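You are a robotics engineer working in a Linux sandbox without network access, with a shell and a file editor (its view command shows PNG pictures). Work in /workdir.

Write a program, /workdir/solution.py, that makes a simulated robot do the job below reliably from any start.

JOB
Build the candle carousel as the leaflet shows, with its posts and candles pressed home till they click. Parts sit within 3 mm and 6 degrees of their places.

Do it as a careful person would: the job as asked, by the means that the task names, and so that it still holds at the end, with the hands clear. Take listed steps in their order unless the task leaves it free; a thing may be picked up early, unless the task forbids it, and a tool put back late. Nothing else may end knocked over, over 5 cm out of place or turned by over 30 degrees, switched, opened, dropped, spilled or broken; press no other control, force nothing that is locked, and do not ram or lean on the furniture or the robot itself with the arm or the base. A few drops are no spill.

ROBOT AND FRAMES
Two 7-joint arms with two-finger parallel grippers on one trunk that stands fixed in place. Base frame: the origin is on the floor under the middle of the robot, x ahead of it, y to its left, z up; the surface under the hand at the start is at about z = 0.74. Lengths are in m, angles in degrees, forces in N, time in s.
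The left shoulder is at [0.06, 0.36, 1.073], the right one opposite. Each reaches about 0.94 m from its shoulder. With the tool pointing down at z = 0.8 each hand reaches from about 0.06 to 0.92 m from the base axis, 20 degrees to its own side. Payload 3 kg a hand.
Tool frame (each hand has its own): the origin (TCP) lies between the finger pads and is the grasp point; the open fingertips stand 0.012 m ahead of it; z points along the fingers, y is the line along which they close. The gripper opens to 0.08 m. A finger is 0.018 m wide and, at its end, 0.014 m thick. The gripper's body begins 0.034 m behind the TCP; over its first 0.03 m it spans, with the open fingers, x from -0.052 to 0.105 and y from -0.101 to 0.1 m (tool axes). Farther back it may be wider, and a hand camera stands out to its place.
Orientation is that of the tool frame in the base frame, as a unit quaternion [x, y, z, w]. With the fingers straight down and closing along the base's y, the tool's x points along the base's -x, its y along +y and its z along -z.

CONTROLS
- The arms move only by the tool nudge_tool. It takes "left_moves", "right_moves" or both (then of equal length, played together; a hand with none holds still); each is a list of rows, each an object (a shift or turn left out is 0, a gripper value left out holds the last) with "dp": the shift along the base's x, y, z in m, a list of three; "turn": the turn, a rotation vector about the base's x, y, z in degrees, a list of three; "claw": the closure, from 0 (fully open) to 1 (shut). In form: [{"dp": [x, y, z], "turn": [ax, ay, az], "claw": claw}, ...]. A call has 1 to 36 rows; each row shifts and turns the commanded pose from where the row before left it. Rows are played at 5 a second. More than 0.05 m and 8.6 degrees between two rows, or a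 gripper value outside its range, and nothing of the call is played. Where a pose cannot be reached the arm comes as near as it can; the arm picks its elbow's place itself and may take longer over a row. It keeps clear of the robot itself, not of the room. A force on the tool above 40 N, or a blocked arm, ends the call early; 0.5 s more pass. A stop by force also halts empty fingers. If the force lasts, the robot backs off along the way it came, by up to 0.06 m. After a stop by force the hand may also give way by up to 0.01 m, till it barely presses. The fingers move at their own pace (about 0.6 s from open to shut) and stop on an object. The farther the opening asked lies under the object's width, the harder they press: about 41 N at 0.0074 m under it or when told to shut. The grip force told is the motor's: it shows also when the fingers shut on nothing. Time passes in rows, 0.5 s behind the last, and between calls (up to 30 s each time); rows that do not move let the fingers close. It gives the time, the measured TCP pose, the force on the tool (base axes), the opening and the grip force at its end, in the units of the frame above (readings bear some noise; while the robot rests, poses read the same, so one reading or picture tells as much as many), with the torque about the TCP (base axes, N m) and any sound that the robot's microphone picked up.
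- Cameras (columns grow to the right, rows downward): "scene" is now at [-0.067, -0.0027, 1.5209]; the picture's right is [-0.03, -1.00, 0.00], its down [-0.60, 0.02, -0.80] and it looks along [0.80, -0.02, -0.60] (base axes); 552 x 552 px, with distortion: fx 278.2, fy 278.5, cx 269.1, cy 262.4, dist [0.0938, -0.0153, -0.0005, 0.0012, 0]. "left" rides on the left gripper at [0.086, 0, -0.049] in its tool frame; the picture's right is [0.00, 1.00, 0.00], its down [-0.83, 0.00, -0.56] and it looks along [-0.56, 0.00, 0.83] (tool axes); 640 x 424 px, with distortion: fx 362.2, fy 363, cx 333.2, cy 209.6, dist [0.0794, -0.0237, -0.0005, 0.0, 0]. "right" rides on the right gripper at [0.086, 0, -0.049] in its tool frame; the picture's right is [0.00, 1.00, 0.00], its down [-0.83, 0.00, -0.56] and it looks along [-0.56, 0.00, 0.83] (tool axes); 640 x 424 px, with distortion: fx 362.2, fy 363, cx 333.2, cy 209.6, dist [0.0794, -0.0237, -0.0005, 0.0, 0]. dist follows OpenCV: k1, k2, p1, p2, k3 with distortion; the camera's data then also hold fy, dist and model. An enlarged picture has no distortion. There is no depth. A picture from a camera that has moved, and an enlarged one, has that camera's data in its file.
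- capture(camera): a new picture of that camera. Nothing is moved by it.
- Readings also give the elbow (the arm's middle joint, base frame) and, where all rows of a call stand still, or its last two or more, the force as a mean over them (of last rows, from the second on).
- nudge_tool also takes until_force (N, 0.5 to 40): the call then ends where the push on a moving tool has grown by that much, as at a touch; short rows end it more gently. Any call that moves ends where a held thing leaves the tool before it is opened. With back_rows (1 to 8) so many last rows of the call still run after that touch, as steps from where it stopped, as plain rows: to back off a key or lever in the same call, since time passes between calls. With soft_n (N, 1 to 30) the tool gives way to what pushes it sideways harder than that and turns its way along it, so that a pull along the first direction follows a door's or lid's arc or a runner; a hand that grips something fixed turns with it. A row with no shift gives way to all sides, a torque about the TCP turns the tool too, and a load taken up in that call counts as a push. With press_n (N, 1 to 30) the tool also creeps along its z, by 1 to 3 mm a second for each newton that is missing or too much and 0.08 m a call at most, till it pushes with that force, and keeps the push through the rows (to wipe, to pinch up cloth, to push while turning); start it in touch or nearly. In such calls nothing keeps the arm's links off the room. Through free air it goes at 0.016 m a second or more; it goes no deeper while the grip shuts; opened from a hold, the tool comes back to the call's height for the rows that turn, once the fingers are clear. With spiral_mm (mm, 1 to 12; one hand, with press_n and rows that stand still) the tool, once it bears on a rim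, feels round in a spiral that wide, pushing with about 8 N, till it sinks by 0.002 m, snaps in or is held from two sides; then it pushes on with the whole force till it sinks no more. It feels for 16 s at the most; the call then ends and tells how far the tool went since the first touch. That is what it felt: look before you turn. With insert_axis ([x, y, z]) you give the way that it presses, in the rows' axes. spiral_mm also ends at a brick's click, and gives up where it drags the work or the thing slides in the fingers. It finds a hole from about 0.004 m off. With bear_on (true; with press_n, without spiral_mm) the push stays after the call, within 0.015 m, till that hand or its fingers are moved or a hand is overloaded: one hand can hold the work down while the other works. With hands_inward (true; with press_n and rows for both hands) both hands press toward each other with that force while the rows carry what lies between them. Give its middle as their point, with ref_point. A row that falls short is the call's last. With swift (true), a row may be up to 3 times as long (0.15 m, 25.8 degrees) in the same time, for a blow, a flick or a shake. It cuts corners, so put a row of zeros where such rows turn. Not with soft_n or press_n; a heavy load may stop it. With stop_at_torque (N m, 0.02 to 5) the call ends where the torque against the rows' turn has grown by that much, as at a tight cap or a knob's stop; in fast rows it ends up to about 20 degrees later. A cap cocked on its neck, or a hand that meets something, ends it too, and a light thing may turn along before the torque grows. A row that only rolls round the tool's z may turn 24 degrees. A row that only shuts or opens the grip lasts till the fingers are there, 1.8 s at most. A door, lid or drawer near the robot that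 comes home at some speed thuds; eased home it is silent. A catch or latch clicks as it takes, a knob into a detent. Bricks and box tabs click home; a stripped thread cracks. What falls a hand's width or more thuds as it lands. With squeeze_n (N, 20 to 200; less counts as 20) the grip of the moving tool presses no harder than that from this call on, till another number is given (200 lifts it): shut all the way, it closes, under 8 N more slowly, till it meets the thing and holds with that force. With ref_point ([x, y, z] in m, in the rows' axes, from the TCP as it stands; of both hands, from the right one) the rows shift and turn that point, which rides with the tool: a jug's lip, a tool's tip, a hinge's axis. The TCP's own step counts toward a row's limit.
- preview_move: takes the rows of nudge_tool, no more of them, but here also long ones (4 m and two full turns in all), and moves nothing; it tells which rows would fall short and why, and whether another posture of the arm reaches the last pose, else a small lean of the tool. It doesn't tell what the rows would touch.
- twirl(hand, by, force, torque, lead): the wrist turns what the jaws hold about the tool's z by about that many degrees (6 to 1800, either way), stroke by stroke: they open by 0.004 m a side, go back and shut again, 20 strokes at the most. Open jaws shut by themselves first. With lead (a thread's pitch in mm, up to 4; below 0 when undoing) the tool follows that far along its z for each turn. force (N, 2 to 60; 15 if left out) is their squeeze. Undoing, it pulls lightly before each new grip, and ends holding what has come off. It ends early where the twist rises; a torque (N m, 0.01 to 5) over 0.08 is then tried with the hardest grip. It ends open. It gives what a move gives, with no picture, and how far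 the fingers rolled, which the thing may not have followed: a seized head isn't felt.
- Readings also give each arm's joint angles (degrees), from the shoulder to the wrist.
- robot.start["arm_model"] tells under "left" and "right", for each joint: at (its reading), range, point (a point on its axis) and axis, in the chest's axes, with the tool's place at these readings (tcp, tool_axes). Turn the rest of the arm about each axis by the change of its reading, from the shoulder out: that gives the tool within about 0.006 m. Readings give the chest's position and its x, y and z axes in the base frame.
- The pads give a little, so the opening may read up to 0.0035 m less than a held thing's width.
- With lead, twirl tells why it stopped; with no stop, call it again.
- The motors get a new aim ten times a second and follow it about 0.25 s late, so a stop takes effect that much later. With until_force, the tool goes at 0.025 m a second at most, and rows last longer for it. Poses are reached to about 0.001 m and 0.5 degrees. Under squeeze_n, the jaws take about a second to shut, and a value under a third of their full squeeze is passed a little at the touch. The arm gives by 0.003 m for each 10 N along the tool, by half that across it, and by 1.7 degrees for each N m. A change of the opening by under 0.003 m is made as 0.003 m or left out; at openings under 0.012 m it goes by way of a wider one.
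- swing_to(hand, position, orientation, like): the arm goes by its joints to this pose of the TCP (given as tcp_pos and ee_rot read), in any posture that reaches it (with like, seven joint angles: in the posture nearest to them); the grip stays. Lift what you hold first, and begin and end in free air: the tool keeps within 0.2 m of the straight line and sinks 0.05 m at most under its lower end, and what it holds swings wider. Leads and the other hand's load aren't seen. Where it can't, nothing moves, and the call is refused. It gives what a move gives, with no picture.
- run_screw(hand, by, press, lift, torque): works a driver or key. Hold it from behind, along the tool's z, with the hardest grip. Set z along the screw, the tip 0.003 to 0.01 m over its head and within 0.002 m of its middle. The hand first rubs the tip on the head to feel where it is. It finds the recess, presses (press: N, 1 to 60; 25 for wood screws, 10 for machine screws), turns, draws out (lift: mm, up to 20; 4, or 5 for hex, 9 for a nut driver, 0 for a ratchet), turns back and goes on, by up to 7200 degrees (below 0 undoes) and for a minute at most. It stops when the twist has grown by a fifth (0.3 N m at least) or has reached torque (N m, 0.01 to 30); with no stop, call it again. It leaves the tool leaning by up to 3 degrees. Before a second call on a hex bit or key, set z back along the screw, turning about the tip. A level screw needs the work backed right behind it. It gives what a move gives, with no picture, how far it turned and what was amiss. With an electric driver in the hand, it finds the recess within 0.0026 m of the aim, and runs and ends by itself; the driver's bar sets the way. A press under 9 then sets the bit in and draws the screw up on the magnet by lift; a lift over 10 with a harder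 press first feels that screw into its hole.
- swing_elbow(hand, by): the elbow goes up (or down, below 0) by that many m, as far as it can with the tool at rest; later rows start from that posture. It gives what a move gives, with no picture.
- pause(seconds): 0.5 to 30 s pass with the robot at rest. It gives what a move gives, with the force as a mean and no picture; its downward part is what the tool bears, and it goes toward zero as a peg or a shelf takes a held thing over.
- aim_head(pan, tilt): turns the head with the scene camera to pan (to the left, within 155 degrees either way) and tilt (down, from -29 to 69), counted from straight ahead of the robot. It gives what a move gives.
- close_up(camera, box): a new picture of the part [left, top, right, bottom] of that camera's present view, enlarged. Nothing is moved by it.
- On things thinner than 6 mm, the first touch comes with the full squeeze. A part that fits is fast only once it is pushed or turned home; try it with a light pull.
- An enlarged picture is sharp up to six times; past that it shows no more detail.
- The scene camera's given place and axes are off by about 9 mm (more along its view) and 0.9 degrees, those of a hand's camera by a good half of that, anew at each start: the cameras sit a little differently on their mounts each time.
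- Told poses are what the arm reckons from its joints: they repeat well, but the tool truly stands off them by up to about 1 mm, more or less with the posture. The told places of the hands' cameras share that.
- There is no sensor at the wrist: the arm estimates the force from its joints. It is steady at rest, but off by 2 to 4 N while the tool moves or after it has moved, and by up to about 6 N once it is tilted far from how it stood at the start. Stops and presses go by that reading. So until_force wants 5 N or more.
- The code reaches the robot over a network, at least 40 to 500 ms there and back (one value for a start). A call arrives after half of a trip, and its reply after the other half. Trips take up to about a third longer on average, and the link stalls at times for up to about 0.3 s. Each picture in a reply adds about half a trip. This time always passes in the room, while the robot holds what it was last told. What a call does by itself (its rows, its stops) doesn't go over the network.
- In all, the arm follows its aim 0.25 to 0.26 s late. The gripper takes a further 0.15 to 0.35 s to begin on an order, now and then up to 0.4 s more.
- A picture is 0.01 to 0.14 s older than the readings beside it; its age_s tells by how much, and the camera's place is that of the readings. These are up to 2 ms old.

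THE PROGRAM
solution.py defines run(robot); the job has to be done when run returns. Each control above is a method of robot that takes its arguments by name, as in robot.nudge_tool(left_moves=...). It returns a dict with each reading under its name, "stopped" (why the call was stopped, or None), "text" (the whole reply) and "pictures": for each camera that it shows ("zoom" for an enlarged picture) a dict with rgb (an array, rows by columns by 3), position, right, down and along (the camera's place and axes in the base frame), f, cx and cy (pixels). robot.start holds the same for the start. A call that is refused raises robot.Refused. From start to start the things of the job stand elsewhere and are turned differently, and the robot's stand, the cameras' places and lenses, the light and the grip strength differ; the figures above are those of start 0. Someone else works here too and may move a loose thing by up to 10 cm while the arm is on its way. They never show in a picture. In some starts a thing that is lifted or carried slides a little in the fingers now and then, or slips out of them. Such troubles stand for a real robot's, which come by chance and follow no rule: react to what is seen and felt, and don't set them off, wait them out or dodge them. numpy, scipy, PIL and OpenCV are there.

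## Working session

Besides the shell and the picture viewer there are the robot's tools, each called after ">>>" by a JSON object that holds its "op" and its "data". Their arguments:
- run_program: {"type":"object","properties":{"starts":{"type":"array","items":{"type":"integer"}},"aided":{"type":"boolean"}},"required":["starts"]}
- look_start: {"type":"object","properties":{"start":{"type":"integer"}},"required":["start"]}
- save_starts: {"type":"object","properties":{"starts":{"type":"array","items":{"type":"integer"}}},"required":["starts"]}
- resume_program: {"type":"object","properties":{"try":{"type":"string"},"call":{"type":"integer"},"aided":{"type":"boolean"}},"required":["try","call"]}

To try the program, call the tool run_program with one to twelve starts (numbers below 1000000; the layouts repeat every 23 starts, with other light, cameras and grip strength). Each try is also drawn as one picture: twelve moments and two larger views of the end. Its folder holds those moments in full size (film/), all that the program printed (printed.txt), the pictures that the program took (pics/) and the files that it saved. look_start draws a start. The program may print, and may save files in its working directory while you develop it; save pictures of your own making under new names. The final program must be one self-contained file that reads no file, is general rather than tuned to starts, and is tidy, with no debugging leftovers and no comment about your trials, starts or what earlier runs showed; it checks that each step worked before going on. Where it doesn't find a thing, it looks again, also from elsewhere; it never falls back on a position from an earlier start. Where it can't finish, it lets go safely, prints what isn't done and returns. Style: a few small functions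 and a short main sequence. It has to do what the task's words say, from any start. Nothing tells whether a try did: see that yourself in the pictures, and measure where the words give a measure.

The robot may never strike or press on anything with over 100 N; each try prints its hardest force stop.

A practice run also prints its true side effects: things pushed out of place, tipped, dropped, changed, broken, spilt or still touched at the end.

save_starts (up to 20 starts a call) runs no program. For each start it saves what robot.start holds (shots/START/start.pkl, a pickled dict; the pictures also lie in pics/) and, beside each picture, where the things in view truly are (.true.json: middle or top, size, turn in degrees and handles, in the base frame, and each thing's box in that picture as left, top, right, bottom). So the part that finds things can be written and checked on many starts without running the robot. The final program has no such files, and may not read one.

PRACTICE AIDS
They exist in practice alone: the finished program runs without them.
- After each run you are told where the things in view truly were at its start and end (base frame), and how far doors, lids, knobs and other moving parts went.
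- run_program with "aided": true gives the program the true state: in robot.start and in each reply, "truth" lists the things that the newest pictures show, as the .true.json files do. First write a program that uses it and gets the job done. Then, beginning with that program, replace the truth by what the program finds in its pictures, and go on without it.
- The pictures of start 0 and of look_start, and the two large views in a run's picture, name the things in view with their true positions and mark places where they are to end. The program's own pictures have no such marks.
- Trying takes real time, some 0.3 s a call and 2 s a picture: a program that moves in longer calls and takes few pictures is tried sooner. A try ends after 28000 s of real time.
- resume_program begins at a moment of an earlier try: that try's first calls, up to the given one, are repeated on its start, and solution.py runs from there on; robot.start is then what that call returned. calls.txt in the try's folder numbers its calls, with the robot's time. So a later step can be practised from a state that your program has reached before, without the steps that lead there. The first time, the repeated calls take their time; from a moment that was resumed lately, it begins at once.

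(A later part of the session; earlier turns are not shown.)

>>> {"op": "run_program", "data": {"starts": [0,8], "aided": true}}

```text
start 0: the program ran to its end; ended at 1370 s after 808 calls; force stops 3, the hardest at 41 N; side effects: none; picture: runs/012_start0/film.png
truly, at the start (base frame, m): carousel base middle [0.657, 0.024, 0.758], turned 178.0 degrees; carousel turntable middle [0.665, 0.208, 0.761], turned -90.0 degrees; wooden snowman middle [0.565, 0.39, 0.773], turned -90.0 degrees; wooden fir middle [0.755, 0.207, 0.773], turned 174.0 degrees; wooden fir middle [0.599, 0.311, 0.773], turned 51.0 degrees; top cross middle [0.69, 0.35, 0.758], turned -90.0 degrees; brass spindle middle [0.578, 0.192, 0.821], turned -90.0 degrees; vane wheel middle [0.763, -0.315, 0.769], turned 12.0 degrees; turned post middle [0.815, 0.38, 0.804], turned -90.0 degrees; turned post middle [0.815, 0.32, 0.804], turned -90.0 degrees; turned post middle [0.815, 0.26, 0.804], turned -90.0 degrees; turned post middle [0.815, 0.2, 0.804], turned -90.0 degrees; slim candle middle [0.565, -0.17, 0.781], turned -90.0 degrees; slim candle middle [0.565, -0.23, 0.781], turned -90.0 degrees; slim candle middle [0.565, -0.29, 0.781], turned -90.0 degrees; slim candle middle [0.565, -0.35, 0.781], turned -90.0 degrees
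truly, at the end (base frame, m): carousel base middle [0.61, 0.022, 0.758], turned -178.0 degrees; carousel turntable middle [0.611, 0.022, 0.779], turned -43.0 degrees; wooden snowman middle [0.641, 0.015, 0.797], turned -58.0 degrees; wooden fir middle [0.59, -0.001, 0.797], turned -5.0 degrees; wooden fir middle [0.602, 0.052, 0.797], turned 29.0 degrees; top cross middle [0.611, 0.021, 0.877], turned -88.0 degrees; brass spindle middle [0.611, 0.022, 0.851], turned -58.0 degrees; vane wheel middle [0.763, -0.315, 0.769], turned 12.0 degrees; turned post middle [0.565, -0.027, 0.819], turned -133.0 degrees; turned post middle [0.659, -0.024, 0.819], turned -88.0 degrees; turned post middle [0.655, 0.07, 0.819], turned -133.0 degrees; turned post middle [0.562, 0.067, 0.819], turned -120.0 degrees; slim candle middle [0.696, 0.024, 0.798], turned 147.0 degrees; slim candle middle [0.607, 0.107, 0.798], turned -121.0 degrees; slim candle middle [0.524, 0.019, 0.798], turned -144.0 degrees; slim candle middle [0.583, -0.319, 0.763], turned 7.0 degrees
Trying again: the fir is not seen in the fingers.
Trying again: the candle does not go onto its seat.
Trying again: no hand can bring a candle to its seat.
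Trying again: no hand can bring a candle to its seat.
Trying again: no hand can bring a candle to its seat.
Trying again: no hand can bring a candle to its seat.
Trying again: no hand can bring a candle to its seat.
Trying again: no hand can bring a candle to its seat.
Stopped: no hand can bring a candle to its seat. Not in place: candle, vane wheel.

start 8: the program ran to its end; ended at 1988 s after 1019 calls; force stops 1, the hardest at 40 N; side effects: none; picture: runs/012_start8/film.png
truly, at the start (base frame, m): carousel base middle [0.782, 0.058, 0.758], turned -90.0 degrees; carousel turntable middle [0.712, 0.24, 0.761], turned 96.0 degrees; wooden snowman middle [0.657, 0.364, 0.773], turned -113.0 degrees; wooden fir middle [0.806, 0.275, 0.773], turned -26.0 degrees; wooden fir middle [0.798, 0.222, 0.773], turned 12.0 degrees; top cross middle [0.751, 0.367, 0.758], turned -89.0 degrees; brass spindle middle [0.633, 0.229, 0.821], turned -86.0 degrees; vane wheel middle [0.811, -0.201, 0.769], turned 59.0 degrees; turned post middle [0.857, 0.432, 0.804], turned -86.0 degrees; turned post middle [0.861, 0.372, 0.804], turned -86.0 degrees; turned post middle [0.865, 0.312, 0.804], turned -86.0 degrees; turned post middle [0.869, 0.253, 0.804], turned -86.0 degrees; slim candle middle [0.605, -0.126, 0.781], turned -89.0 degrees; slim candle middle [0.607, -0.186, 0.781], turned -89.0 degrees; slim candle middle [0.608, -0.246, 0.781], turned -89.0 degrees; slim candle middle [0.61, -0.306, 0.781], turned -89.0 degrees
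truly, at the end (base frame, m): carousel base middle [0.66, 0.058, 0.758], turned -90.0 degrees; carousel turntable middle [0.66, 0.058, 0.779], turned 151.0 degrees; wooden snowman middle [0.676, 0.031, 0.797], turned -127.0 degrees; wooden fir middle [0.675, 0.085, 0.797], turned -174.0 degrees; wooden fir middle [0.629, 0.057, 0.797], turned -14.0 degrees; top cross middle [0.66, 0.058, 0.877], turned -89.0 degrees; brass spindle middle [0.659, 0.058, 0.851], turned -86.0 degrees; vane wheel middle [0.812, -0.201, 0.769], turned 59.0 degrees; turned post middle [0.706, 0.104, 0.819], turned -146.0 degrees; turned post middle [0.613, 0.011, 0.819], turned -101.0 degrees; turned post middle [0.707, 0.011, 0.819], turned -26.0 degrees; turned post middle [0.613, 0.104, 0.819], turned -116.0 degrees; slim candle middle [0.746, 0.058, 0.798], turned 149.0 degrees; slim candle middle [0.66, 0.144, 0.798], turned -132.0 degrees; slim candle middle [0.608, -0.246, 0.781], turned -89.0 degrees; slim candle middle [0.61, -0.306, 0.781], turned -89.0 degrees
Trying again: the base is not where it was.
Trying again: a candle is nowhere to be seen.
Trying again: a candle is nowhere to be seen.
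Trying again: the candle is not where it was.
Trying again: a candle is nowhere to be seen.
Trying again: no hand can bring a candle to its seat.
Trying again: the candle is not where it was.
Trying again: no hand can bring a candle to its seat.
Trying again: a candle is nowhere to be seen.
Trying again: a candle is nowhere to be seen.
Stopped: a candle is nowhere to be seen. Not in place: candle, candle, vane wheel.
```

```bash
cd /workdir; cat > lg.sh <<'E'
#!/bin/bash
# lg.sh run from to : log lines without survey listings and work lines
awk -v a=$2 -v b=$3 '$1>=a && $1<=b' /workdir/runs/$1/log.txt | grep -v -E "^ *[0-9]+ +[0-9.]+      |${4:-   work}" | sed -e 's/the force on the tool changed by as much as was asked; the commanded pose now li/touch/' -e 's/stopped in row/row/' -e 's/  */ /g' | cut -c1-180
E
chmod +x lg.sh; grep -B8 "not seen in the fing" runs/012_start0/log.txt | head -10 | cut -c1-170; c=$(grep -m1 "CHOOSE.*spindle" runs/012_start0/log.txt | awk '{print $1}'); ./lg.sh 012_start0 $c 680
```

```text
 105  198.5    work [612.1  24.1 739.5] lean 0.1 spin -2 0.86 vs truth [ 1.1 -0.8  0. ]
 105  198.5    rest turntable moved [-0.2  0.4  0.2] lean 0.2 0.85 vs truth [ 0.9 -0.4 -0.3]
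 105  198.5 DONE turntable
 105  198.5 CHOOSE 1s left fir [599.7 310.5 744.3] lean 0.0 spin 0 | tool [599.7 310.5 772.3] lean 180.0 spin -45 | seat [31.  0.  6.]
 111  210.3    rest fir moved [0.7 0.2 0.3] lean 0.1 0.77 vs truth [ 1.5 -0.3 -0.9]
 114  215.0    -> stopped in row 1 (left hand): the force on the tool passed its limit at 40 N (the readings are from after the  [] [0.6025, 0.3112, 0.777] [0.8, -1.4, 1.
 114  215.0   fetched [600.5 310.7 744.6] lean 0.1 spin 0 vs truth [-0.5 -1.3 -1.9] w 19.5 local [ 1.3 -1.7 32.4] lean 179.7 spin -45
 118  219.9    work [611.7  24.1 739.4] lean 0.1 spin -2 0.81 vs truth [ 0.8 -0.8 -0.1] tt [-0.2  0.2 24. ] lean 0.1 spin 105 0.82
 118  219.9 TROUBLE in measure_held the fir is not seen in the fingers
 118  219.9 TROUBLE in put the fir is not seen in the fingers
 362 569.6 rest cross moved [0.2 0.4 0.2] lean 0.2 0.83 vs truth [ 1.2 0.3 -0.2]
 362 569.6 DONE cross
 362 569.6 CHOOSE 1s left spindle [576.4 189.8 745.1] lean 2.9 spin 0 | tool [581.3 194.3 875. ] lean 177.1 spin -60 | seat [ 0 0 40]
 367 576.3 rest spindle moved [-0.4 -0.3 0.8] lean 3.8 0.88 vs truth [ 0.5 -0. -0.2]
 370 581.1 fetched [576. 189.5 746. ] lean 3.8 spin 0 vs truth [ 0.5 -0. -0.2] w 14.9 local [ -0.7 -0.9 129.7] lean 179.7 spin -60
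 374 585.4 held [-26.2 -1.6 127.3] lean 168.1 spin -59 0.73 w 14.9 vs truth [ 7.7 -7.7 1.3] 0.6s
 377 588.3 held [-25.6 -1.8 128.1] lean 168.5 spin -58 0.80 w 14.9 vs truth [ 7. -7.7 -2.1] 0.5s
 380 590.8 held [-23.9 -2.1 128.5] lean 169.4 spin -58 0.75 w 14.9 vs truth [ 6.8 -7.5 -2.7] 0.5s
 383 593.2 held [-21.8 -1.7 129.2] lean 170.4 spin -58 0.79 w 14.9 vs truth [ 5.8 -6.8 -2.5] 0.5s
 386 595.6 held [-20.6 -1.5 129.2] lean 171.0 spin -58 0.80 w 14.9 vs truth [ 6.4 -6.5 -1.9] 0.6s
 386 595.6 aligned True [ -1.4 1. 116.8] lean 0.7 spin 0 | tool [ 610.3 26.1 1027. ] lean 170.5 spin -47
 388 599.0 -> row 1 (left hand): touch [] [0.6108, 0.0256, 1.0028] [0.2, -1.2, 0.7] 0.0149
 388 599.0 inserted False [ 0.1 -0.8 92.6] lean 0.1 spin 0 [ 0.2 -1.2 0.7]
 388 599.0 SEAT 132.56793009267997 False
 392 602.2 held [-16.4 -1.2 130.2] lean 173.1 spin -59 0.86 w 14.9 vs truth [ 6.7 -3.9 -2.7] 0.5s
 395 605.1 held [-12.3 -1. 130.4] lean 175.0 spin -59 0.81 w 14.9 vs truth [ 5.5 -3.3 -2. ] 0.5s
 398 607.6 held [ -9.9 -0.9 130.6] lean 176.1 spin -59 0.81 w 14.9 vs truth [ 5. -2.5 -1.3] 0.6s
 401 610.1 held [ -1.7 -0.2 130.3] lean 179.5 spin -59 0.76 w 14.9 vs truth [ 1.8 -0.1 -0.7] 0.5s
 404 612.5 held [ 0.8 -0.6 129.9] lean 179.2 spin -59 0.71 w 14.9 vs truth [ 0.2 0.3 -0.8] 0.5s
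 404 612.5 aligned True [ -1.7 1. 117.8] lean 0.6 spin -0 | tool [ 610.2 26.1 1027.1] lean 179.9 spin -31
 409 620.7 held [ 0.6 -0.4 130.1] lean 179.3 spin -59 0.88 w 14.9 vs truth [ 0.6 0. -0.4] 0.5s
 412 623.1 held [ 1.4 -0.5 130. ] lean 178.9 spin -59 0.88 w 14.9 vs truth [ 0.4 0.5 -0. ] 0.5s
 412 623.1 aligned True [-0.1 0.3 22.1] lean 0.4 spin 0 | tool [611. 25.2 932. ] lean 179.5 spin -31
 414 626.7 -> row 1 (left hand): touch [] [0.611, 0.0259, 0.9056] [-0.7, -1.3, 0.7] 0.0149
 414 626.7 inserted True [ 1.1 0.2 -4.3] lean 0.1 spin -0 [-0.7 -1.3 0.7]
 414 626.7 SEAT 35.745500580308786 True
 418 629.7 rest spindle moved [1. 0.6 0. ] lean 0.3 0.88 vs truth [ 0.3 0.5 -0.4]
 418 629.7 DONE spindle
 418 629.7 CHOOSE 8s left candle [ 563.8 -169.4 745.7] lean 0.0 spin 0 | tool [ 563.8 -169.4 801.7] lean 170.0 spin -60 | seat [86. 0. 23.]
 423 647.3 rest candle moved [ 1.9 -1.1 -0. ] lean 0.1 0.71 vs truth [ 0.7 -0.4 2.7]
 426 652.0 fetched [ 565.7 -170.4 745.7] lean 0.1 spin 0 vs truth [ 0.7 -0.4 2.7] w 13.8 local [ 9.6 1. 55.7] lean 170.2 spin -60
 430 658.9 held [ 3.4 1. 48.6] lean 176.5 spin -60 0.66 w 13.8 vs truth [-0.1 -1.3 9.9] 1.5s
 433 668.3 held [12.2 0.8 48.9] lean 167.7 spin -60 0.81 w 13.7 vs truth [ 1.8 -1. 8.9] 0.4s
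 436 670.8 held [12.1 1. 49.4] lean 167.7 spin -60 0.74 w 13.7 vs truth [ 3.6 -0.8 7.4] 0.4s
 439 673.1 held [11.8 0.8 49.8] lean 167.8 spin -60 0.76 w 13.7 vs truth [ 2. -0.7 7.3] 0.4s
 439 673.1 aligned True [ 0.2 0.3 21.3] lean 0.3 spin -0 | tool [695. 23. 835.4] lean 167.7 spin 177
 441 675.5 -> row 1 (left hand): touch [] [0.6953, 0.0226, 0.8321] [0.7, -0.4, -0.9] 0.0137
 441 675.5 inserted False [-0.1 0.4 18. ] lean 0.4 spin -0 [ 0.7 -0.4 -0.9]
 445 678.8 held [11.6 0.7 50. ] lean 168.0 spin -60 0.64 w 13.7 vs truth [ 1.8 -0.4 7.3] 1.3s
 448 686.5 held [11.6 0.7 50.3] lean 167.9 spin -60 0.78 w 13.7 vs truth [ 2.6 -0.7 6.4] 0.4s
 448 686.5 aligned True [ 0.4 -0.1 21.6] lean 0.1 spin 0 | tool [694.8 22.9 836. ] lean 168.1 spin 178
 450 688.9 -> row 1 (left hand): touch [] [0.6956, 0.0231, 0.8321] [0.8, -1.0, 1.0] 0.0137
 451 697.0 -> row 5 (left hand): it sank and bears again, or is held from two sides; the commanded pose is now th [] [0.6969, 0.0248, 0.8196] [0.2, 0.7, 0.8] 0.0137
 451 697.0 inserted False [-1.9 1.1 5.2] lean 0.6 spin 0 [0.2 0.7 0.8]
 455 700.5 held [12.1 0.9 50.6] lean 167.6 spin -60 0.67 w 13.7 vs truth [ 1.6 -1.2 6.5] 1.3s
 458 708.1 held [12. 0.7 50.8] lean 167.5 spin -60 0.84 w 13.7 vs truth [ 1.3 -0.8 6.4] 0.4s
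 458 708.1 aligned True [ 0.4 -0. 21.4] lean 0.2 spin -0 | tool [694.5 23.9 836.6] lean 167.7 spin 177
 460 710.6 -> row 1 (left hand): touch [] [0.6945, 0.0235, 0.832] [0.9, 1.0, 1.7] 0.0137
 461 713.3 -> row 5 (left hand): it sank and bears again, or is held from two sides; the commanded pose is now th [] [0.6966, 0.0238, 0.8195] [0.4, -0.1, 2.3] 0.0137
 461 713.3 inserted False [-0.9 2.3 4.3] lean 0.7 spin -0 [ 0.4 -0.1 2.3]
 465 716.6 held [11.9 0.8 50.9] lean 167.6 spin -60 0.74 w 13.7 vs truth [ 1.5 -1.2 6.1] 0.5s
 468 723.5 held [12.2 0.8 51.1] lean 167.3 spin -60 0.81 w 13.7 vs truth [ 1.4 -0.8 5.7] 0.4s
 468 723.5 aligned True [ 0.3 0.2 21.7] lean 0.1 spin -0 | tool [694.8 23.9 837.2] lean 167.3 spin 178
 470 726.4 -> row 1 (left hand): touch [] [0.6951, 0.024, 0.8196] [1.4, 0.0, 1.9] 0.0137
 471 743.6 inserted True [-0.5 3.4 2.9] lean 0.8 spin 0 [1.9 3.3 5.9]
 473 745.2 -> ['heard: snap'] [0.6971, 0.0222, 0.8179] [-4.3, 7.3, 15.8] 0.0137
 474 746.0 pressed True [0.3 4.7 4.3]
 479 750.8 rest candle moved [ 0.5 -0.1 -0.2] lean 0.0 0.71 vs truth [ 0.7 -1. 2.7]
 479 750.8 DONE candle
 479 750.8 CHOOSE 4s left candle [ 564.7 -229.1 745.3] lean 0.0 spin 0 | tool [ 564.7 -229.1 801.3] lean 160.0 spin -60 | seat [ 0. 86. 23.]
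 485 768.0 rest candle moved [ 1.1 -1.8 0.1] lean 0.1 0.71 vs truth [ 0.8 -0.9 2.4]
 488 772.7 fetched [ 565.8 -230.9 745.4] lean 0.1 spin 0 vs truth [ 0.8 -0.9 2.4] w 13.8 local [19. -0.6 52.6] lean 160.1 spin -58
 492 779.8 held [15.3 0.5 54.7] lean 164.9 spin -58 0.71 w 13.8 vs truth [ 1.2 -1.6 1.2] 0.6s
 495 788.6 held [15.2 0.7 54.5] lean 165.1 spin -58 0.72 w 13.8 vs truth [ 1.3 -1.7 0.4] 0.4s
 495 788.6 aligned True [ 0.3 0.1 22.6] lean 0.4 spin 0 | tool [610.9 110.5 842. ] lean 165.2 spin -91
 497 791.2 -> row 1 (left hand): touch [] [0.6109, 0.1109, 0.8312] [-1.0, 0.4, 0.7] 0.0137
 497 791.2 inserted False [-0.3 0.2 11.8] lean 0.1 spin -0 [-1. 0.4 0.7]
 501 794.5 held [13.3 0.6 46.6] lean 164.9 spin -58 0.62 w 13.7 vs truth [ 0.5 -1.6 8.5] 1.4s
 504 802.6 held [20.9 0.8 45.4] lean 156.6 spin -56 0.69 w 13.7 vs truth [1. 1.1 7.7] 0.5s
 507 805.3 held [21.4 0.9 46.5] lean 156.7 spin -56 0.75 w 13.7 vs truth [1.4 2.2 6.6] 0.4s
 507 805.3 aligned True [ 0.1 0.1 20.9] lean 0.2 spin -0 | tool [611.1 109.9 834.8] lean 156.8 spin -91
 509 807.7 -> row 1 (left hand): touch [] [0.6101, 0.11, 0.8313] [0.7, -0.6, -0.6] 0.0137
 510 815.2 -> row 5 (left hand): it sank and bears again, or is held from two sides; the commanded pose is now th [] [0.6108, 0.1138, 0.819] [-0.7, 0.8, 2.6] 0.0137
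 510 815.2 inserted False [-1.3 3.3 5.1] lean 0.8 spin 0 [-0.7 0.8 2.6]
 514 818.5 held [12.8 0.5 58. ] lean 169.2 spin -59 0.68 w 13.7 vs truth [ 0.8 -2.2 -1.5] 1.4s
 517 825.9 held [13. 0.2 58.1] lean 169.3 spin -59 0.71 w 13.7 vs truth [ 0.5 -2.5 -2.1] 0.4s
 520 828.4 held [13.2 0.5 57.8] lean 169.1 spin -59 0.71 w 13.7 vs truth [ 0.9 -2. -2.1] 0.4s
 520 828.4 aligned True [ 0.1 -0.3 22.2] lean 0.3 spin -0 | tool [610.7 108.9 844.2] lean 169.3 spin -90
 522 831.2 -> row 1 (left hand): touch [] [0.6106, 0.1094, 0.8308] [0.4, -0.4, 0.5] 0.0137
 523 848.4 inserted False [-4.9 6.5 8.7] lean 0.6 spin -0 [-7.3 -1.9 8.9]
 528 852.5 held [14.8 -0. 50.4] lean 166.9 spin -59 0.69 w 13.7 vs truth [1.1 1.9 4.2] 1.2s
 531 860.3 held [14.8 0.4 50.6] lean 166.9 spin -59 0.81 w 13.7 vs truth [0.6 1.6 4.1] 0.4s
 531 860.3 aligned True [-0.4 -0.1 21.4] lean 0.2 spin -0 | tool [609.2 109.7 836.8] lean 166.8 spin -90
 533 863.3 -> row 1 (left hand): touch ['heard: snap'] [0.6096, 0.1101, 0.8171] [0.0, 0.5, -0.3] 0.0137
 533 863.3 inserted True [0.1 0.1 1.7] lean 0.6 spin -0 [ 0. 0.5 -0.3]
 534 864.1 pressed True [-0.1 1.4 -0.5]
 538 867.3 rest candle moved [ 0.1 -0.3 0.1] lean 0.1 0.69 vs truth [ 0.9 -1.1 2.8]
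 538 867.3 DONE candle
 538 867.3 CHOOSE 2s right candle [ 565.6 -289.4 744. ] lean 0.0 spin 0 | tool [ 565.6 -289.4 800. ] lean 170.0 spin 60 | seat [-86. 0. 23.]
 545 888.8 rest candle moved [ 0. -0.2 0.1] lean 0.0 0.73 vs truth [0.7 0.4 1.1]
 548 893.7 fetched [ 565.7 -289.6 744.1] lean 0.0 spin 0 vs truth [0.7 0.4 1.1] w 13.8 local [ 8.8 0.4 54.8] lean 170.0 spin 59
 552 899.0 held [ 7.8 -0.7 54.6] lean 170.7 spin 59 0.80 w 13.8 vs truth [0.8 0.2 1.6] 0.6s
 555 906.0 held [ 7.5 -0.7 54.7] lean 171.1 spin 59 0.83 w 13.7 vs truth [1.1 0.4 1.7] 0.4s
 558 908.3 held [ 7.3 -0.6 54.7] lean 171.4 spin 59 0.84 w 13.7 vs truth [1.1 0. 1.7] 0.5s
 561 910.7 held [ 7.3 -0.7 54.9] lean 171.6 spin 59 0.83 w 13.7 vs truth [ 1.7 -0.4 1.6] 0.5s
 561 910.7 aligned True [-0.1 -0.1 21.5] lean 0.1 spin 0 | tool [519.9 28. 840. ] lean 171.6 spin -1
 563 913.5 -> row 1 (right hand): the force on the tool changed by as much as was asked; the commanded pose now l [] [0.5199, 0.0285, 0.8301] [-0.4, 0.1, 1.2] 0.0137
 563 913.5 inserted False [-0.5 0.2 11.6] lean 0.1 spin 0 [-0.4 0.1 1.2]
 567 917.0 held [ 7.2 -0.7 54.7] lean 171.8 spin 59 0.86 w 13.7 vs truth [ 0.9 -0.7 1.2] 0.6s
 570 923.9 held [ 7.5 -0.7 54.9] lean 171.9 spin 59 0.83 w 13.7 vs truth [ 1.5 -0.2 1. ] 0.4s
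 570 923.9 aligned True [-0.3 -0.1 22.3] lean 0.4 spin -0 | tool [520.1 28.5 840.4] lean 171.6 spin -1
 572 926.6 -> row 1 (right hand): the force on the tool changed by as much as was asked; the commanded pose now l [] [0.5201, 0.0284, 0.83] [-0.4, 0.1, 0.8] 0.0137
 573 933.6 -> row 5 (right hand): it sank and bears again, or is held from two sides; the commanded pose is now t [] [0.5233, 0.0286, 0.8175] [0.1, -1.1, 2.2] 0.0137
 573 933.6 inserted True [ 1.1 2.7 -0.6] lean 0.3 spin 0 [ 0.1 -1.1 2.2]
 576 936.1 -> ['heard: snap'] [0.5223, 0.0288, 0.8163] [-7.7, -7.4, 18.7] 0.0137
 577 937.0 pressed True [-3.5 -0.7 -1.2]
 581 940.4 rest candle moved [-0.2 -0. -0.4] lean 0.0 0.71 vs truth [-0.6 -0.4 2.4]
 581 940.4 DONE candle
 581 940.4 CHOOSE 1s right candle [ 566.5 -349.9 744.5] lean 0.0 spin 0 | tool [ 566.5 -349.9 800.5] lean 170.0 spin 60 | seat [ -0. -86. 23.]
 587 952.9 rest candle moved [-1.1 -0.1 0. ] lean 0.0 0.76 vs truth [ 0.4 -0.1 1.5]
 590 957.7 fetched [ 565.4 -350. 744.5] lean 0.0 spin 0 vs truth [ 0.4 -0.1 1.5] w 13.8 local [ 9.3 0.2 54.8] lean 169.9 spin 59
 594 962.9 held [ 8. -0.1 55. ] lean 171.0 spin 59 0.71 w 13.8 vs truth [-0.2 0.6 1.8] 0.6s
 597 969.9 held [ 7.8 -0.9 54.9] lean 171.2 spin 59 0.88 w 13.7 vs truth [0.8 1.5 1.1] 0.5s
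 600 972.3 held [ 8. -0.7 55. ] lean 171.2 spin 59 0.88 w 13.7 vs truth [0.4 1.3 1.3] 0.5s
 603 974.6 held [ 8. -0.7 54.9] lean 171.3 spin 58 0.87 w 13.7 vs truth [0. 1.4 1.3] 0.5s
 603 974.6 aligned True [-0. 0.5 22.5] lean 0.1 spin 0 | tool [606.2 -59. 840.8] lean 171.2 spin 89
 605 977.4 -> row 1 (right hand): the force on the tool changed by as much as was asked; the commanded pose now l [] [0.6071, -0.06, 0.8306] [-0.7, -0.4, 1.6] 0.0137
 605 977.4 inserted False [ 0.3 -0.8 12.3] lean 0.1 spin 0 [-0.7 -0.4 1.6]
 609 980.7 held [ 1.1 -0.2 63.4] lean 178.9 spin 59 0.69 w 13.7 vs truth [ 0.2 3.7 -6.8] 0.9s
 612 987.7 held [ 1.7 -0.5 63.2] lean 178.5 spin 59 0.69 w 13.7 vs truth [ 0.3 2. -7. ] 0.4s
 615 990.0 held [ 1.9 -0.5 62.7] lean 178.4 spin 59 0.71 w 13.7 vs truth [ 0.2 2.4 -5.5] 0.4s
 618 992.4 held [ 2.3 -0.4 62.4] lean 178.3 spin 59 0.75 w 13.7 vs truth [ 0.6 2.1 -5.1] 0.5s
 618 992.4 aligned True [ 0.2 0.2 22.8] lean 0.2 spin -0 | tool [606.4 -58.5 848.4] lean 178.3 spin 88
 620 995.3 -> row 1 (right hand): the force on the tool changed by as much as was asked; the commanded pose now l [] [0.6063, -0.0597, 0.8308] [-0.2, -1.4, 1.1] 0.0137
 621 1011.2 -> row 5 (right hand): it sank and bears again, or is held from two sides; the commanded pose is now t [] [0.6089, -0.0675, 0.8162] [0.7, 0.6, 2.1] 0.0137
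 621 1011.2 inserted True [-2. -9.2 -9.4] lean 0.5 spin -0 [0.7 0.6 2.1]
 628 1017.0 -> row 1 (right hand): the force on the tool passed its limit at 41 N (the readings are from after the [] [0.6113, -0.0671, 0.8141] [1.3, -0.4, 0.6] 0.0137
 628 1017.0 pressed False [ 1.3 -0.4 0.6]
 632 1020.5 held [12.7 -0.4 54.1] lean 168.5 spin 58 0.81 w 13.7 vs truth [ 0.7 1.2 -3.7] 1.0s
 635 1028.1 held [13.5 -0.3 53.6] lean 168.1 spin 58 0.85 w 13.7 vs truth [ 0.5 2.2 -3.4] 0.4s
 635 1028.1 aligned True [-0.5 -0. 21.9] lean 0.5 spin 0 | tool [607.6 -57.6 839.8] lean 168.2 spin 89
 637 1030.9 -> row 1 (right hand): the force on the tool changed by as much as was asked; the commanded pose now l [] [0.6076, -0.0574, 0.8256] [-1.5, -0.6, 2.0] 0.0137
 638 1048.1 inserted False [3. 2. 5.9] lean 0.1 spin 0 [-3.4 0.2 7.4]
 643 1052.2 held [19.8 -0.3 50.1] lean 160.6 spin 58 0.79 w 13.7 vs truth [ 0.4 2.2 -3.3] 0.6s
 646 1059.2 held [20.5 -0.5 49.2] lean 160.1 spin 57 0.85 w 13.7 vs truth [ 0.3 2.1 -2.4] 0.5s
 649 1061.6 held [20.9 -0.5 48.5] lean 159.9 spin 57 0.90 w 13.7 vs truth [ 0.2 1.7 -2.1] 0.5s
 652 1063.9 held [21.4 -0.5 47.9] lean 159.5 spin 57 0.87 w 13.7 vs truth [ 0.2 1.2 -1.7] 0.5s
 655 1066.3 held [21.7 -0.5 47.3] lean 159.3 spin 57 0.88 w 13.7 vs truth [ 0.2 0.9 -1.3] 0.5s
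 655 1066.3 aligned True [-0.6 -0.6 22. ] lean 0.4 spin -0 | tool [610.8 -60.4 836.7] lean 159.5 spin 89
 657 1069.1 -> row 1 (right hand): the force on the tool changed by as much as was asked; the commanded pose now l [] [0.6111, -0.0593, 0.8247] [0.4, 1.1, 2.0] 0.0137
 658 1086.3 inserted False [-1.4 5.2 9.2] lean 0.2 spin 0 [ 2.8 -0.6 6.1]
 658 1086.3 TROUBLE in put the candle does not go onto its seat
 662 1097.7 -> row 5 (right hand): the force on the tool changed by as much as was asked; the commanded pose now l [] [0.5672, -0.3465, 0.8105] [0.5, 0.8, 1.2] 0.0137
```

```bash
cd /workdir && ls && wc -l src/* && cat mk.sh && cat src/a_geometry.py
```

```text
MR.npy
cal1.py
cal2.py
cal3.py
cal4.py
cal5.py
cal6.py
cal7.py
col.py
dev_seat.py
dev_tail.py
devfit.py
devlib.py
dv.py
lg.sh
mk.sh
mont.py
p5.npy
p_cal.npy
pics
rp.py
runs
shots
solution.py
src
start0
t_grey.py
t_held.py
t_plan.py
t_search.py
vis.py
  310 src/a_geometry.py
  201 src/b_vision.py
  121 src/c_hand.py
  123 src/d_bench.py
  277 src/e_job.py
 1032 total
#!/bin/bash
cd /workdir; cat src/*.py > solution.py
[ "$1" = dev ] && cat dev_tail.py >> solution.py
python -m py_compile solution.py && rm -rf __pycache__ && wc -l solution.py
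"""Builds the candle carousel in the order of its leaflet.

The parts are found by fitting their outlines to the hand cameras' pictures. Over its seat, a held
part and the work are measured in the same picture; the part is then lowered by feel and checked.
"""
import itertools
from contextlib import suppress
from dataclasses import dataclass
from operator import itemgetter

import cv2
import numpy as np
from numpy.linalg import inv, norm
from scipy.optimize import least_squares
from scipy.spatial.distance import cdist
from scipy.spatial.transform import Rotation

MM = 0.001
TABLE = 0.74
MAT = TABLE + 6 * MM
TABLE_AREA = (0.38, 1.0), (-0.62, 0.70)
CAMERA = 0.086, 0, -0.049     # its place in the tool frame
FOREARM = 0.07                # its radius
first = itemgetter(0)


class Trouble(Exception):
    """A step did not go as it should."""


# ---------------------------------------------------------------- poses (4 x 4 matrices)

def frame(position=(0, 0, 0), rotation=np.eye(3)):
    pose = np.eye(4)
    pose[:3, :3], pose[:3, 3] = rotation, position
    return pose


def turned(axis, degrees):
    return frame(rotation=Rotation.from_euler(axis, degrees, degrees=True).as_matrix())


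def twist(step):
    return frame(step[:3], Rotation.from_rotvec(step[3:]).as_matrix())


def raised(pose, height):
    return frame((0, 0, height)) @ pose


def apply(pose, points):
    return np.asarray(points, float) @ pose[:3, :3].T + pose[:3, 3]


def apart(a, b):
    return norm(a[:3, 3] - b[:3, 3])


def unit(vector):
    return vector / norm(vector)


def lean(a, b=np.eye(4)):
    """The angle between the z axes of two poses, in degrees."""
    return np.degrees(np.arccos(np.clip(a[:3, 2] @ b[:3, 2], -1, 1)))


def spin(pose):
    """How far a pose is turned about z, in degrees."""
    return np.degrees(np.arctan2(-pose[0, 1], pose[1, 1]))


def wrapped(degrees, period=360):
    return (degrees + period / 2) % period - period / 2


def nearest_twin(pose, other, period):
    """pose, turned about its z by whole periods (0: by any angle) till it is most like other."""
    angle = spin(inv(pose) @ other)
    return pose @ turned("z", angle - wrapped(angle, period) if period else angle)


def tool_attitude(yaw, pitch):
    """Fingers down, then swung forward by pitch; at yaw 0 the camera is on the robot's side."""
    return turned("z", yaw) @ turned("y", 180 - pitch)


def around(radius, count, start=0):
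    angles = np.radians(start + np.arange(count) * 360 / count)
    return radius * np.c_[np.cos(angles), np.sin(angles)]


def grid(*axes):
    return np.array(list(itertools.product(*axes)))


# ---------------------------------------------------------------- shapes

def spread(rows, counts):
    """Each row repeated count times, with evenly spaced shares between 0 and 1."""
    counts = np.ceil(counts).astype(int)
    index = np.repeat(np.arange(len(rows)), counts)
    rank = np.arange(len(index)) - np.repeat(np.cumsum(counts) - counts, counts)
    return rows[index], (rank + 0.5) / counts[index]


def box(x, y, z, pose=np.eye(4)):
    """A box from its spans in mm, as (pose of its middle, half sizes)."""
    low, high = np.array([x, y, z]).T * MM
    return pose @ frame((low + high) / 2), abs(high - low) / 2


SOFT = "no visible rim"


class Shape:
    """Turned profiles (x, y, [(radius, z), ...]), further rims and straight edges in mm, and boxes."""

    def __init__(self, lathes=(), rims=(), lines=(), boxes=()):
        cones = [(x, y, *a[:2], *b[:2]) for x, y, profile in lathes
                 for a, b in zip(profile, profile[1:]) if b[1] > a[1]]
        rims = [(x, y, *a) for x, y, profile in lathes for a in profile if SOFT not in a] + list(rims)
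        self.cones = np.reshape(cones, (-1, 6)) * MM
        self.rims = np.reshape(rims, (-1, 4)) * MM
        self.lines = np.reshape(lines, (-1, 2, 3)) * MM
        self.boxes = [(inv(pose), half) for pose, half in boxes]
        lattice = grid(np.linspace(-1, 1, 5), np.linspace(-1, 1, 5), (-1, 1))
        self.cloud = np.vstack([self.fixed_edges(5 * MM)[0], self.skin(5 * MM)]
                               + [apply(pose, lattice * half) for pose, half in boxes])
        self.radius, self.height = self.cones[:, 2].max(initial=0), self.cones[:, 5].max(initial=0)

    def skin(self, spacing):
        cones, share = spread(self.cones, (self.cones[:, 5] - self.cones[:, 3]) / spacing)
        levels = np.c_[cones[:, :2], cones[:, 2:4] + share[:, None] * (cones[:, 4:] - cones[:, 2:4])]
        return self.circles(levels, spacing)[0]

    @staticmethod
    def circles(rims, spacing):
        rims, share = spread(rims, np.clip(2 * np.pi * rims[:, 2] / spacing, 10, 140))
        x, y, r, z = rims.T
        c, s = np.cos(2 * np.pi * share), np.sin(2 * np.pi * share)
        return np.c_[x + r * c, y + r * s, z], np.c_[-s, c, 0 * c]

    def fixed_edges(self, spacing):
        points, along = self.circles(self.rims, spacing)
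        lines, share = spread(self.lines, norm(self.lines[:, 1] - self.lines[:, 0], axis=1) / spacing)
        way = lines[:, 1] - lines[:, 0]
        return (np.vstack([points, lines[:, 0] + share[:, None] * way]),
                np.vstack([along, way / norm(way, axis=1)[:, None]]))

    def edges(self, eye, spacing):
        """Points on the edges that show from eye, and their directions, counterclockwise round the body."""
        edges = [self.fixed_edges(spacing)]
        cones, share = spread(self.cones, (self.cones[:, 5] - self.cones[:, 3]) / spacing / 1.5)
        x, y, r0, z0, r1, z1 = cones.T
        slope, r, z = (r1 - r0) / (z1 - z0), r0 + share * (r1 - r0), z0 + share * (z1 - z0)
        graze = (r0 + slope * (eye[2] - z0)) / np.hypot(eye[0] - x, eye[1] - y)
        real = abs(graze) < 1
        for side in (-1, 1):
            angle = np.arctan2(eye[1] - y, eye[0] - x) + side * np.arccos(np.clip(graze, -1, 1))
            c, s = np.cos(angle), np.sin(angle)
            edges.append((np.c_[x + r * c, y + r * s, z][real], side * np.c_[slope * c, slope * s, 1 + 0 * c][real]))
        points, along = (np.vstack(column) for column in zip(*edges))
        shown = ~self.hides(points, eye, -0.12 * MM)
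        return points[shown], along[shown]

    def hides(self, points, eye, grow):
        """Which points lie behind the shape, swollen by grow, as seen from eye."""
        x, y, r0, z0, r1, z1 = self.cones.T
        px, py, pz = points.T[:, :, None]
        dx, dy, dz = (eye - points + 1e-9).T[:, :, None]
        ends = np.array([z0 - grow - pz, z1 + grow - pz]) / dz
        near, far = np.maximum(ends.min(0), 0), np.minimum(ends.max(0), 1)
        slope = (r1 - r0) / (z1 - z0)
        r, dr = r0 + grow + slope * (pz - z0), slope * dz
        a = dx * dx + dy * dy - dr * dr
        b = (px - x) * dx + (py - y) * dy - r * dr
        c = (px - x) ** 2 + (py - y) ** 2 - r * r
        deepest = np.min([(a * t + 2 * b) * t + c for t in (near, far, np.clip(-b / a, near, far))], axis=0)
        hidden = ((far > near) & (deepest < 0)).any(1)
        for to_box, half in self.boxes:
            start = apply(to_box, points)
            ends = np.array([-half - grow - start, half + grow - start]) / (apply(to_box, eye) - start + 1e-9)
            hidden |= np.maximum(ends.min(0).max(1), 0) < np.minimum(ends.max(0).min(1), 1)
        return hidden

    def distance(self, points):
        """The least distance from the points to the shape's boxes."""
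        gaps = [np.maximum(abs(apply(to_box, points)) - half, 0) for to_box, half in self.boxes]
        return np.sqrt(min((gap * gap).sum(1).min(initial=1) for gap in gaps))


def hand_shape(opening):
    """The gripper with its camera and wrist, in the tool frame."""
    boxes = [box((-21, 21), (-104, 104), (-70, -34)), box((-27, 27), (-104, 104), (-135, -70)),
             box((-52, -21), (-18, 18), (-90, -50)), box((76, 117), (-17, 17), (-92, -62)),
             box((93, 108), (-17, 17), (-62, -52)), box((27, 76), (-6, 6), (-110, -78)),
             box((-48, 70), (-70, 70), (-260, -112))]
    for side in (-1, 1):
        pad = side * (opening / MM / 2 + np.array([0, 14, 7, 27]))
        boxes += [box((-9, 9), pad[:2], (-10, 12)), box((-11, 11), pad[2:], (-34, -10))]
    return Shape(boxes=boxes)


# ---------------------------------------------------------------- the kit

@dataclass(eq=False)
class Kind:
    name: str
    shape: Shape
    colours: tuple        # the first is the most telling
    count: int = 1
    fold: int = 0         # turns that leave it the same; 0: any
    grip: float = 0       # height of the grasp over its foot
    width: float = 0      # its thickness there
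    mouths: tuple = ()    # its heights over its seat where it meets a hole or a pin
    sunk: float = 0       # how much of it a holder may hide
    clicks: bool = False
    topples: bool = False


def base_shape():
    disc = [(104, 0, SOFT), (106, 4, SOFT), (106, 16, SOFT), (103, 20)]
    pin = [(8, 20), (8, 24), (2.9, 24, SOFT), (2.9, 35, SOFT), (2, 36, SOFT)]
    cup = [(15, 22, SOFT), (16, 23), (10.5, 23, SOFT), (10.5, 37)]
    dowel = [(3.9, 20, SOFT), (3.9, 32.8), (2.7, 34, SOFT)]
    return Shape([(0, 0, disc), (0, 0, pin)] + [(x, y, cup) for x, y in around(86, 4)]
                 + [(x, y, dowel) for x, y in around(66, 4, 45)])


def turntable_shape():
    peg = [(2.9, 6, SOFT), (2.9, 13), (2, 14, SOFT)]
    return Shape([(0, 0, [(46, 0), (46, 6), (11, 6), (11, 30)])] + [(x, y, peg) for x, y in around(31, 3)],
                 rims=[(0, 0, 3.5, 30)])


def cross_shape():
    arms = [turned("z", yaw) for yaw in range(0, 360, 90)]
    sides = [(56, 6.8, 9.1), (14, 6.8, 9.1)], [(14, -6.8, 9.1), (56, -6.8, 9.1)]
    return Shape([(0, 0, [(14, 0, SOFT), (14, 24)])] + [(x, y, [(11, 0), (11, 10)]) for x, y in around(66, 4)],
                 lines=[apply(arm, side) for arm in arms for side in sides],
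                 boxes=[box((12, 57), (-6.6, 6.6), (0, 9), arm) for arm in arms])


def wheel_shape():
    spokes = [turned("z", yaw) for yaw in range(0, 360, 45)]
    sides = [(88, 15.3, 18.1), (20, 5.6, 13)], [(20, -5.6, 9.1), (88, -15.3, 4)]
    blade = frame((0, 0, 10.5 * MM)) @ turned("x", 25)
    return Shape([(0, 0, [(16, 0, SOFT), (16, 22), (12, 22, SOFT), (12, 40), (6, 46)])],
                 lines=[apply(spoke, side) for spoke in spokes for side in sides],
                 boxes=[box(x, (-y, y), (-0.3, 0.3), spoke @ blade) for spoke in spokes
                        for x, y in (((16, 45), 5), ((45, 70), 9.5), ((70, 102), 13.5))])


def turned_shape(*profile):
    return Shape([(0, 0, profile)])


BASE = Kind("base", base_shape(), ("brown", "brass", "wood"), fold=4, grip=37 * MM, width=21 * MM)
TURNTABLE = Kind("turntable", turntable_shape(), ("wood", "brown"), fold=3,
                 grip=28 * MM, width=22 * MM, mouths=(12 * MM,))
FIR = Kind("fir", turned_shape((11, 0, SOFT), (11, 10, SOFT), (13, 11.3), (8.2, 24, SOFT), (10.6, 25.3),
                               (6.3, 36.5, SOFT), (7.6, 38.6), (1, 55, SOFT)),
           ("green",), count=2, grip=28 * MM, width=22 * MM, mouths=(8 * MM,), topples=True)
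SNOWMAN = Kind("snowman", turned_shape((11, 0), (11, 12, SOFT), (12.1, 16.6, SOFT), (12.1, 22.3, SOFT), (8.4, 29),
                                       (8.4, 32), (8.7, 34.3, SOFT), (8.7, 39, SOFT), (7, 43, SOFT), (9, 43),
                                       (9, 45), (6, 45, SOFT), (6, 54)),
               ("grey", "red"), grip=25 * MM, width=24 * MM, mouths=(8 * MM,), topples=True)
POST = Kind("post", turned_shape((10.5, 0), (10.5, 16), (8, 16, SOFT), (8, 20, SOFT), (9.1, 22.8), (8, 25, SOFT),
                                 (8, 99, SOFT), (10.5, 99), (10.5, 105), (3.9, 105), (3.9, 115), (2, 117, SOFT)),
            ("wood",), count=4, grip=88 * MM, width=16 * MM, mouths=(14 * MM,), clicks=True, topples=True)
CROSS = Kind("cross", cross_shape(), ("brown",), fold=4, grip=24 * MM, width=28 * MM, mouths=(12 * MM,))
SPINDLE = Kind("spindle", turned_shape((2, 0, SOFT), (2.9, 1), (2.9, 116, SOFT), (8, 116), (8, 132),
                                       (2.9, 132, SOFT), (2.9, 148.8), (1.8, 150, SOFT)),
               ("brass", "wood"), grip=130 * MM, width=16 * MM, mouths=(109 * MM, 14 * MM), sunk=25 * MM, topples=True)
CANDLE = Kind("candle", turned_shape((7, 0), (7, 64), (2, 70, SOFT), (0.6, 70, SOFT), (0.6, 76, SOFT)),
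              ("red",), count=4, grip=56 * MM, width=14 * MM, mouths=(14 * MM,), sunk=18 * MM, clicks=True, topples=True)
WHEEL = Kind("vane wheel", wheel_shape(), ("wood", "brown"), fold=8, grip=37 * MM, width=24 * MM, mouths=(18 * MM,))
KIT = BASE, TURNTABLE, WHEEL, CROSS, POST, CANDLE, FIR, SPINDLE, SNOWMAN


class Part:
    """A part whose pose is kept relative to what carries it: another part, a hand or nothing."""

    def __init__(self, kind, pose):
        self.kind, self.shape = kind, kind.shape
        self.carrier, self.local, self.taken_from = None, pose, pose

    @property
    def pose(self):
        return self.local if self.carrier is None else self.carrier.pose @ self.local

    @pose.setter
    def pose(self, pose):
        self.local = pose if self.carrier is None else inv(self.carrier.pose) @ pose

    @property
    def middle(self):
        return apply(self.pose, (0, 0, self.shape.height / 2))

    @property
    def fallen(self):
        return lean(self.pose) > 45

    def pass_to(self, carrier):
        pose = self.pose
        self.carrier = carrier
        self.pose = pose
```

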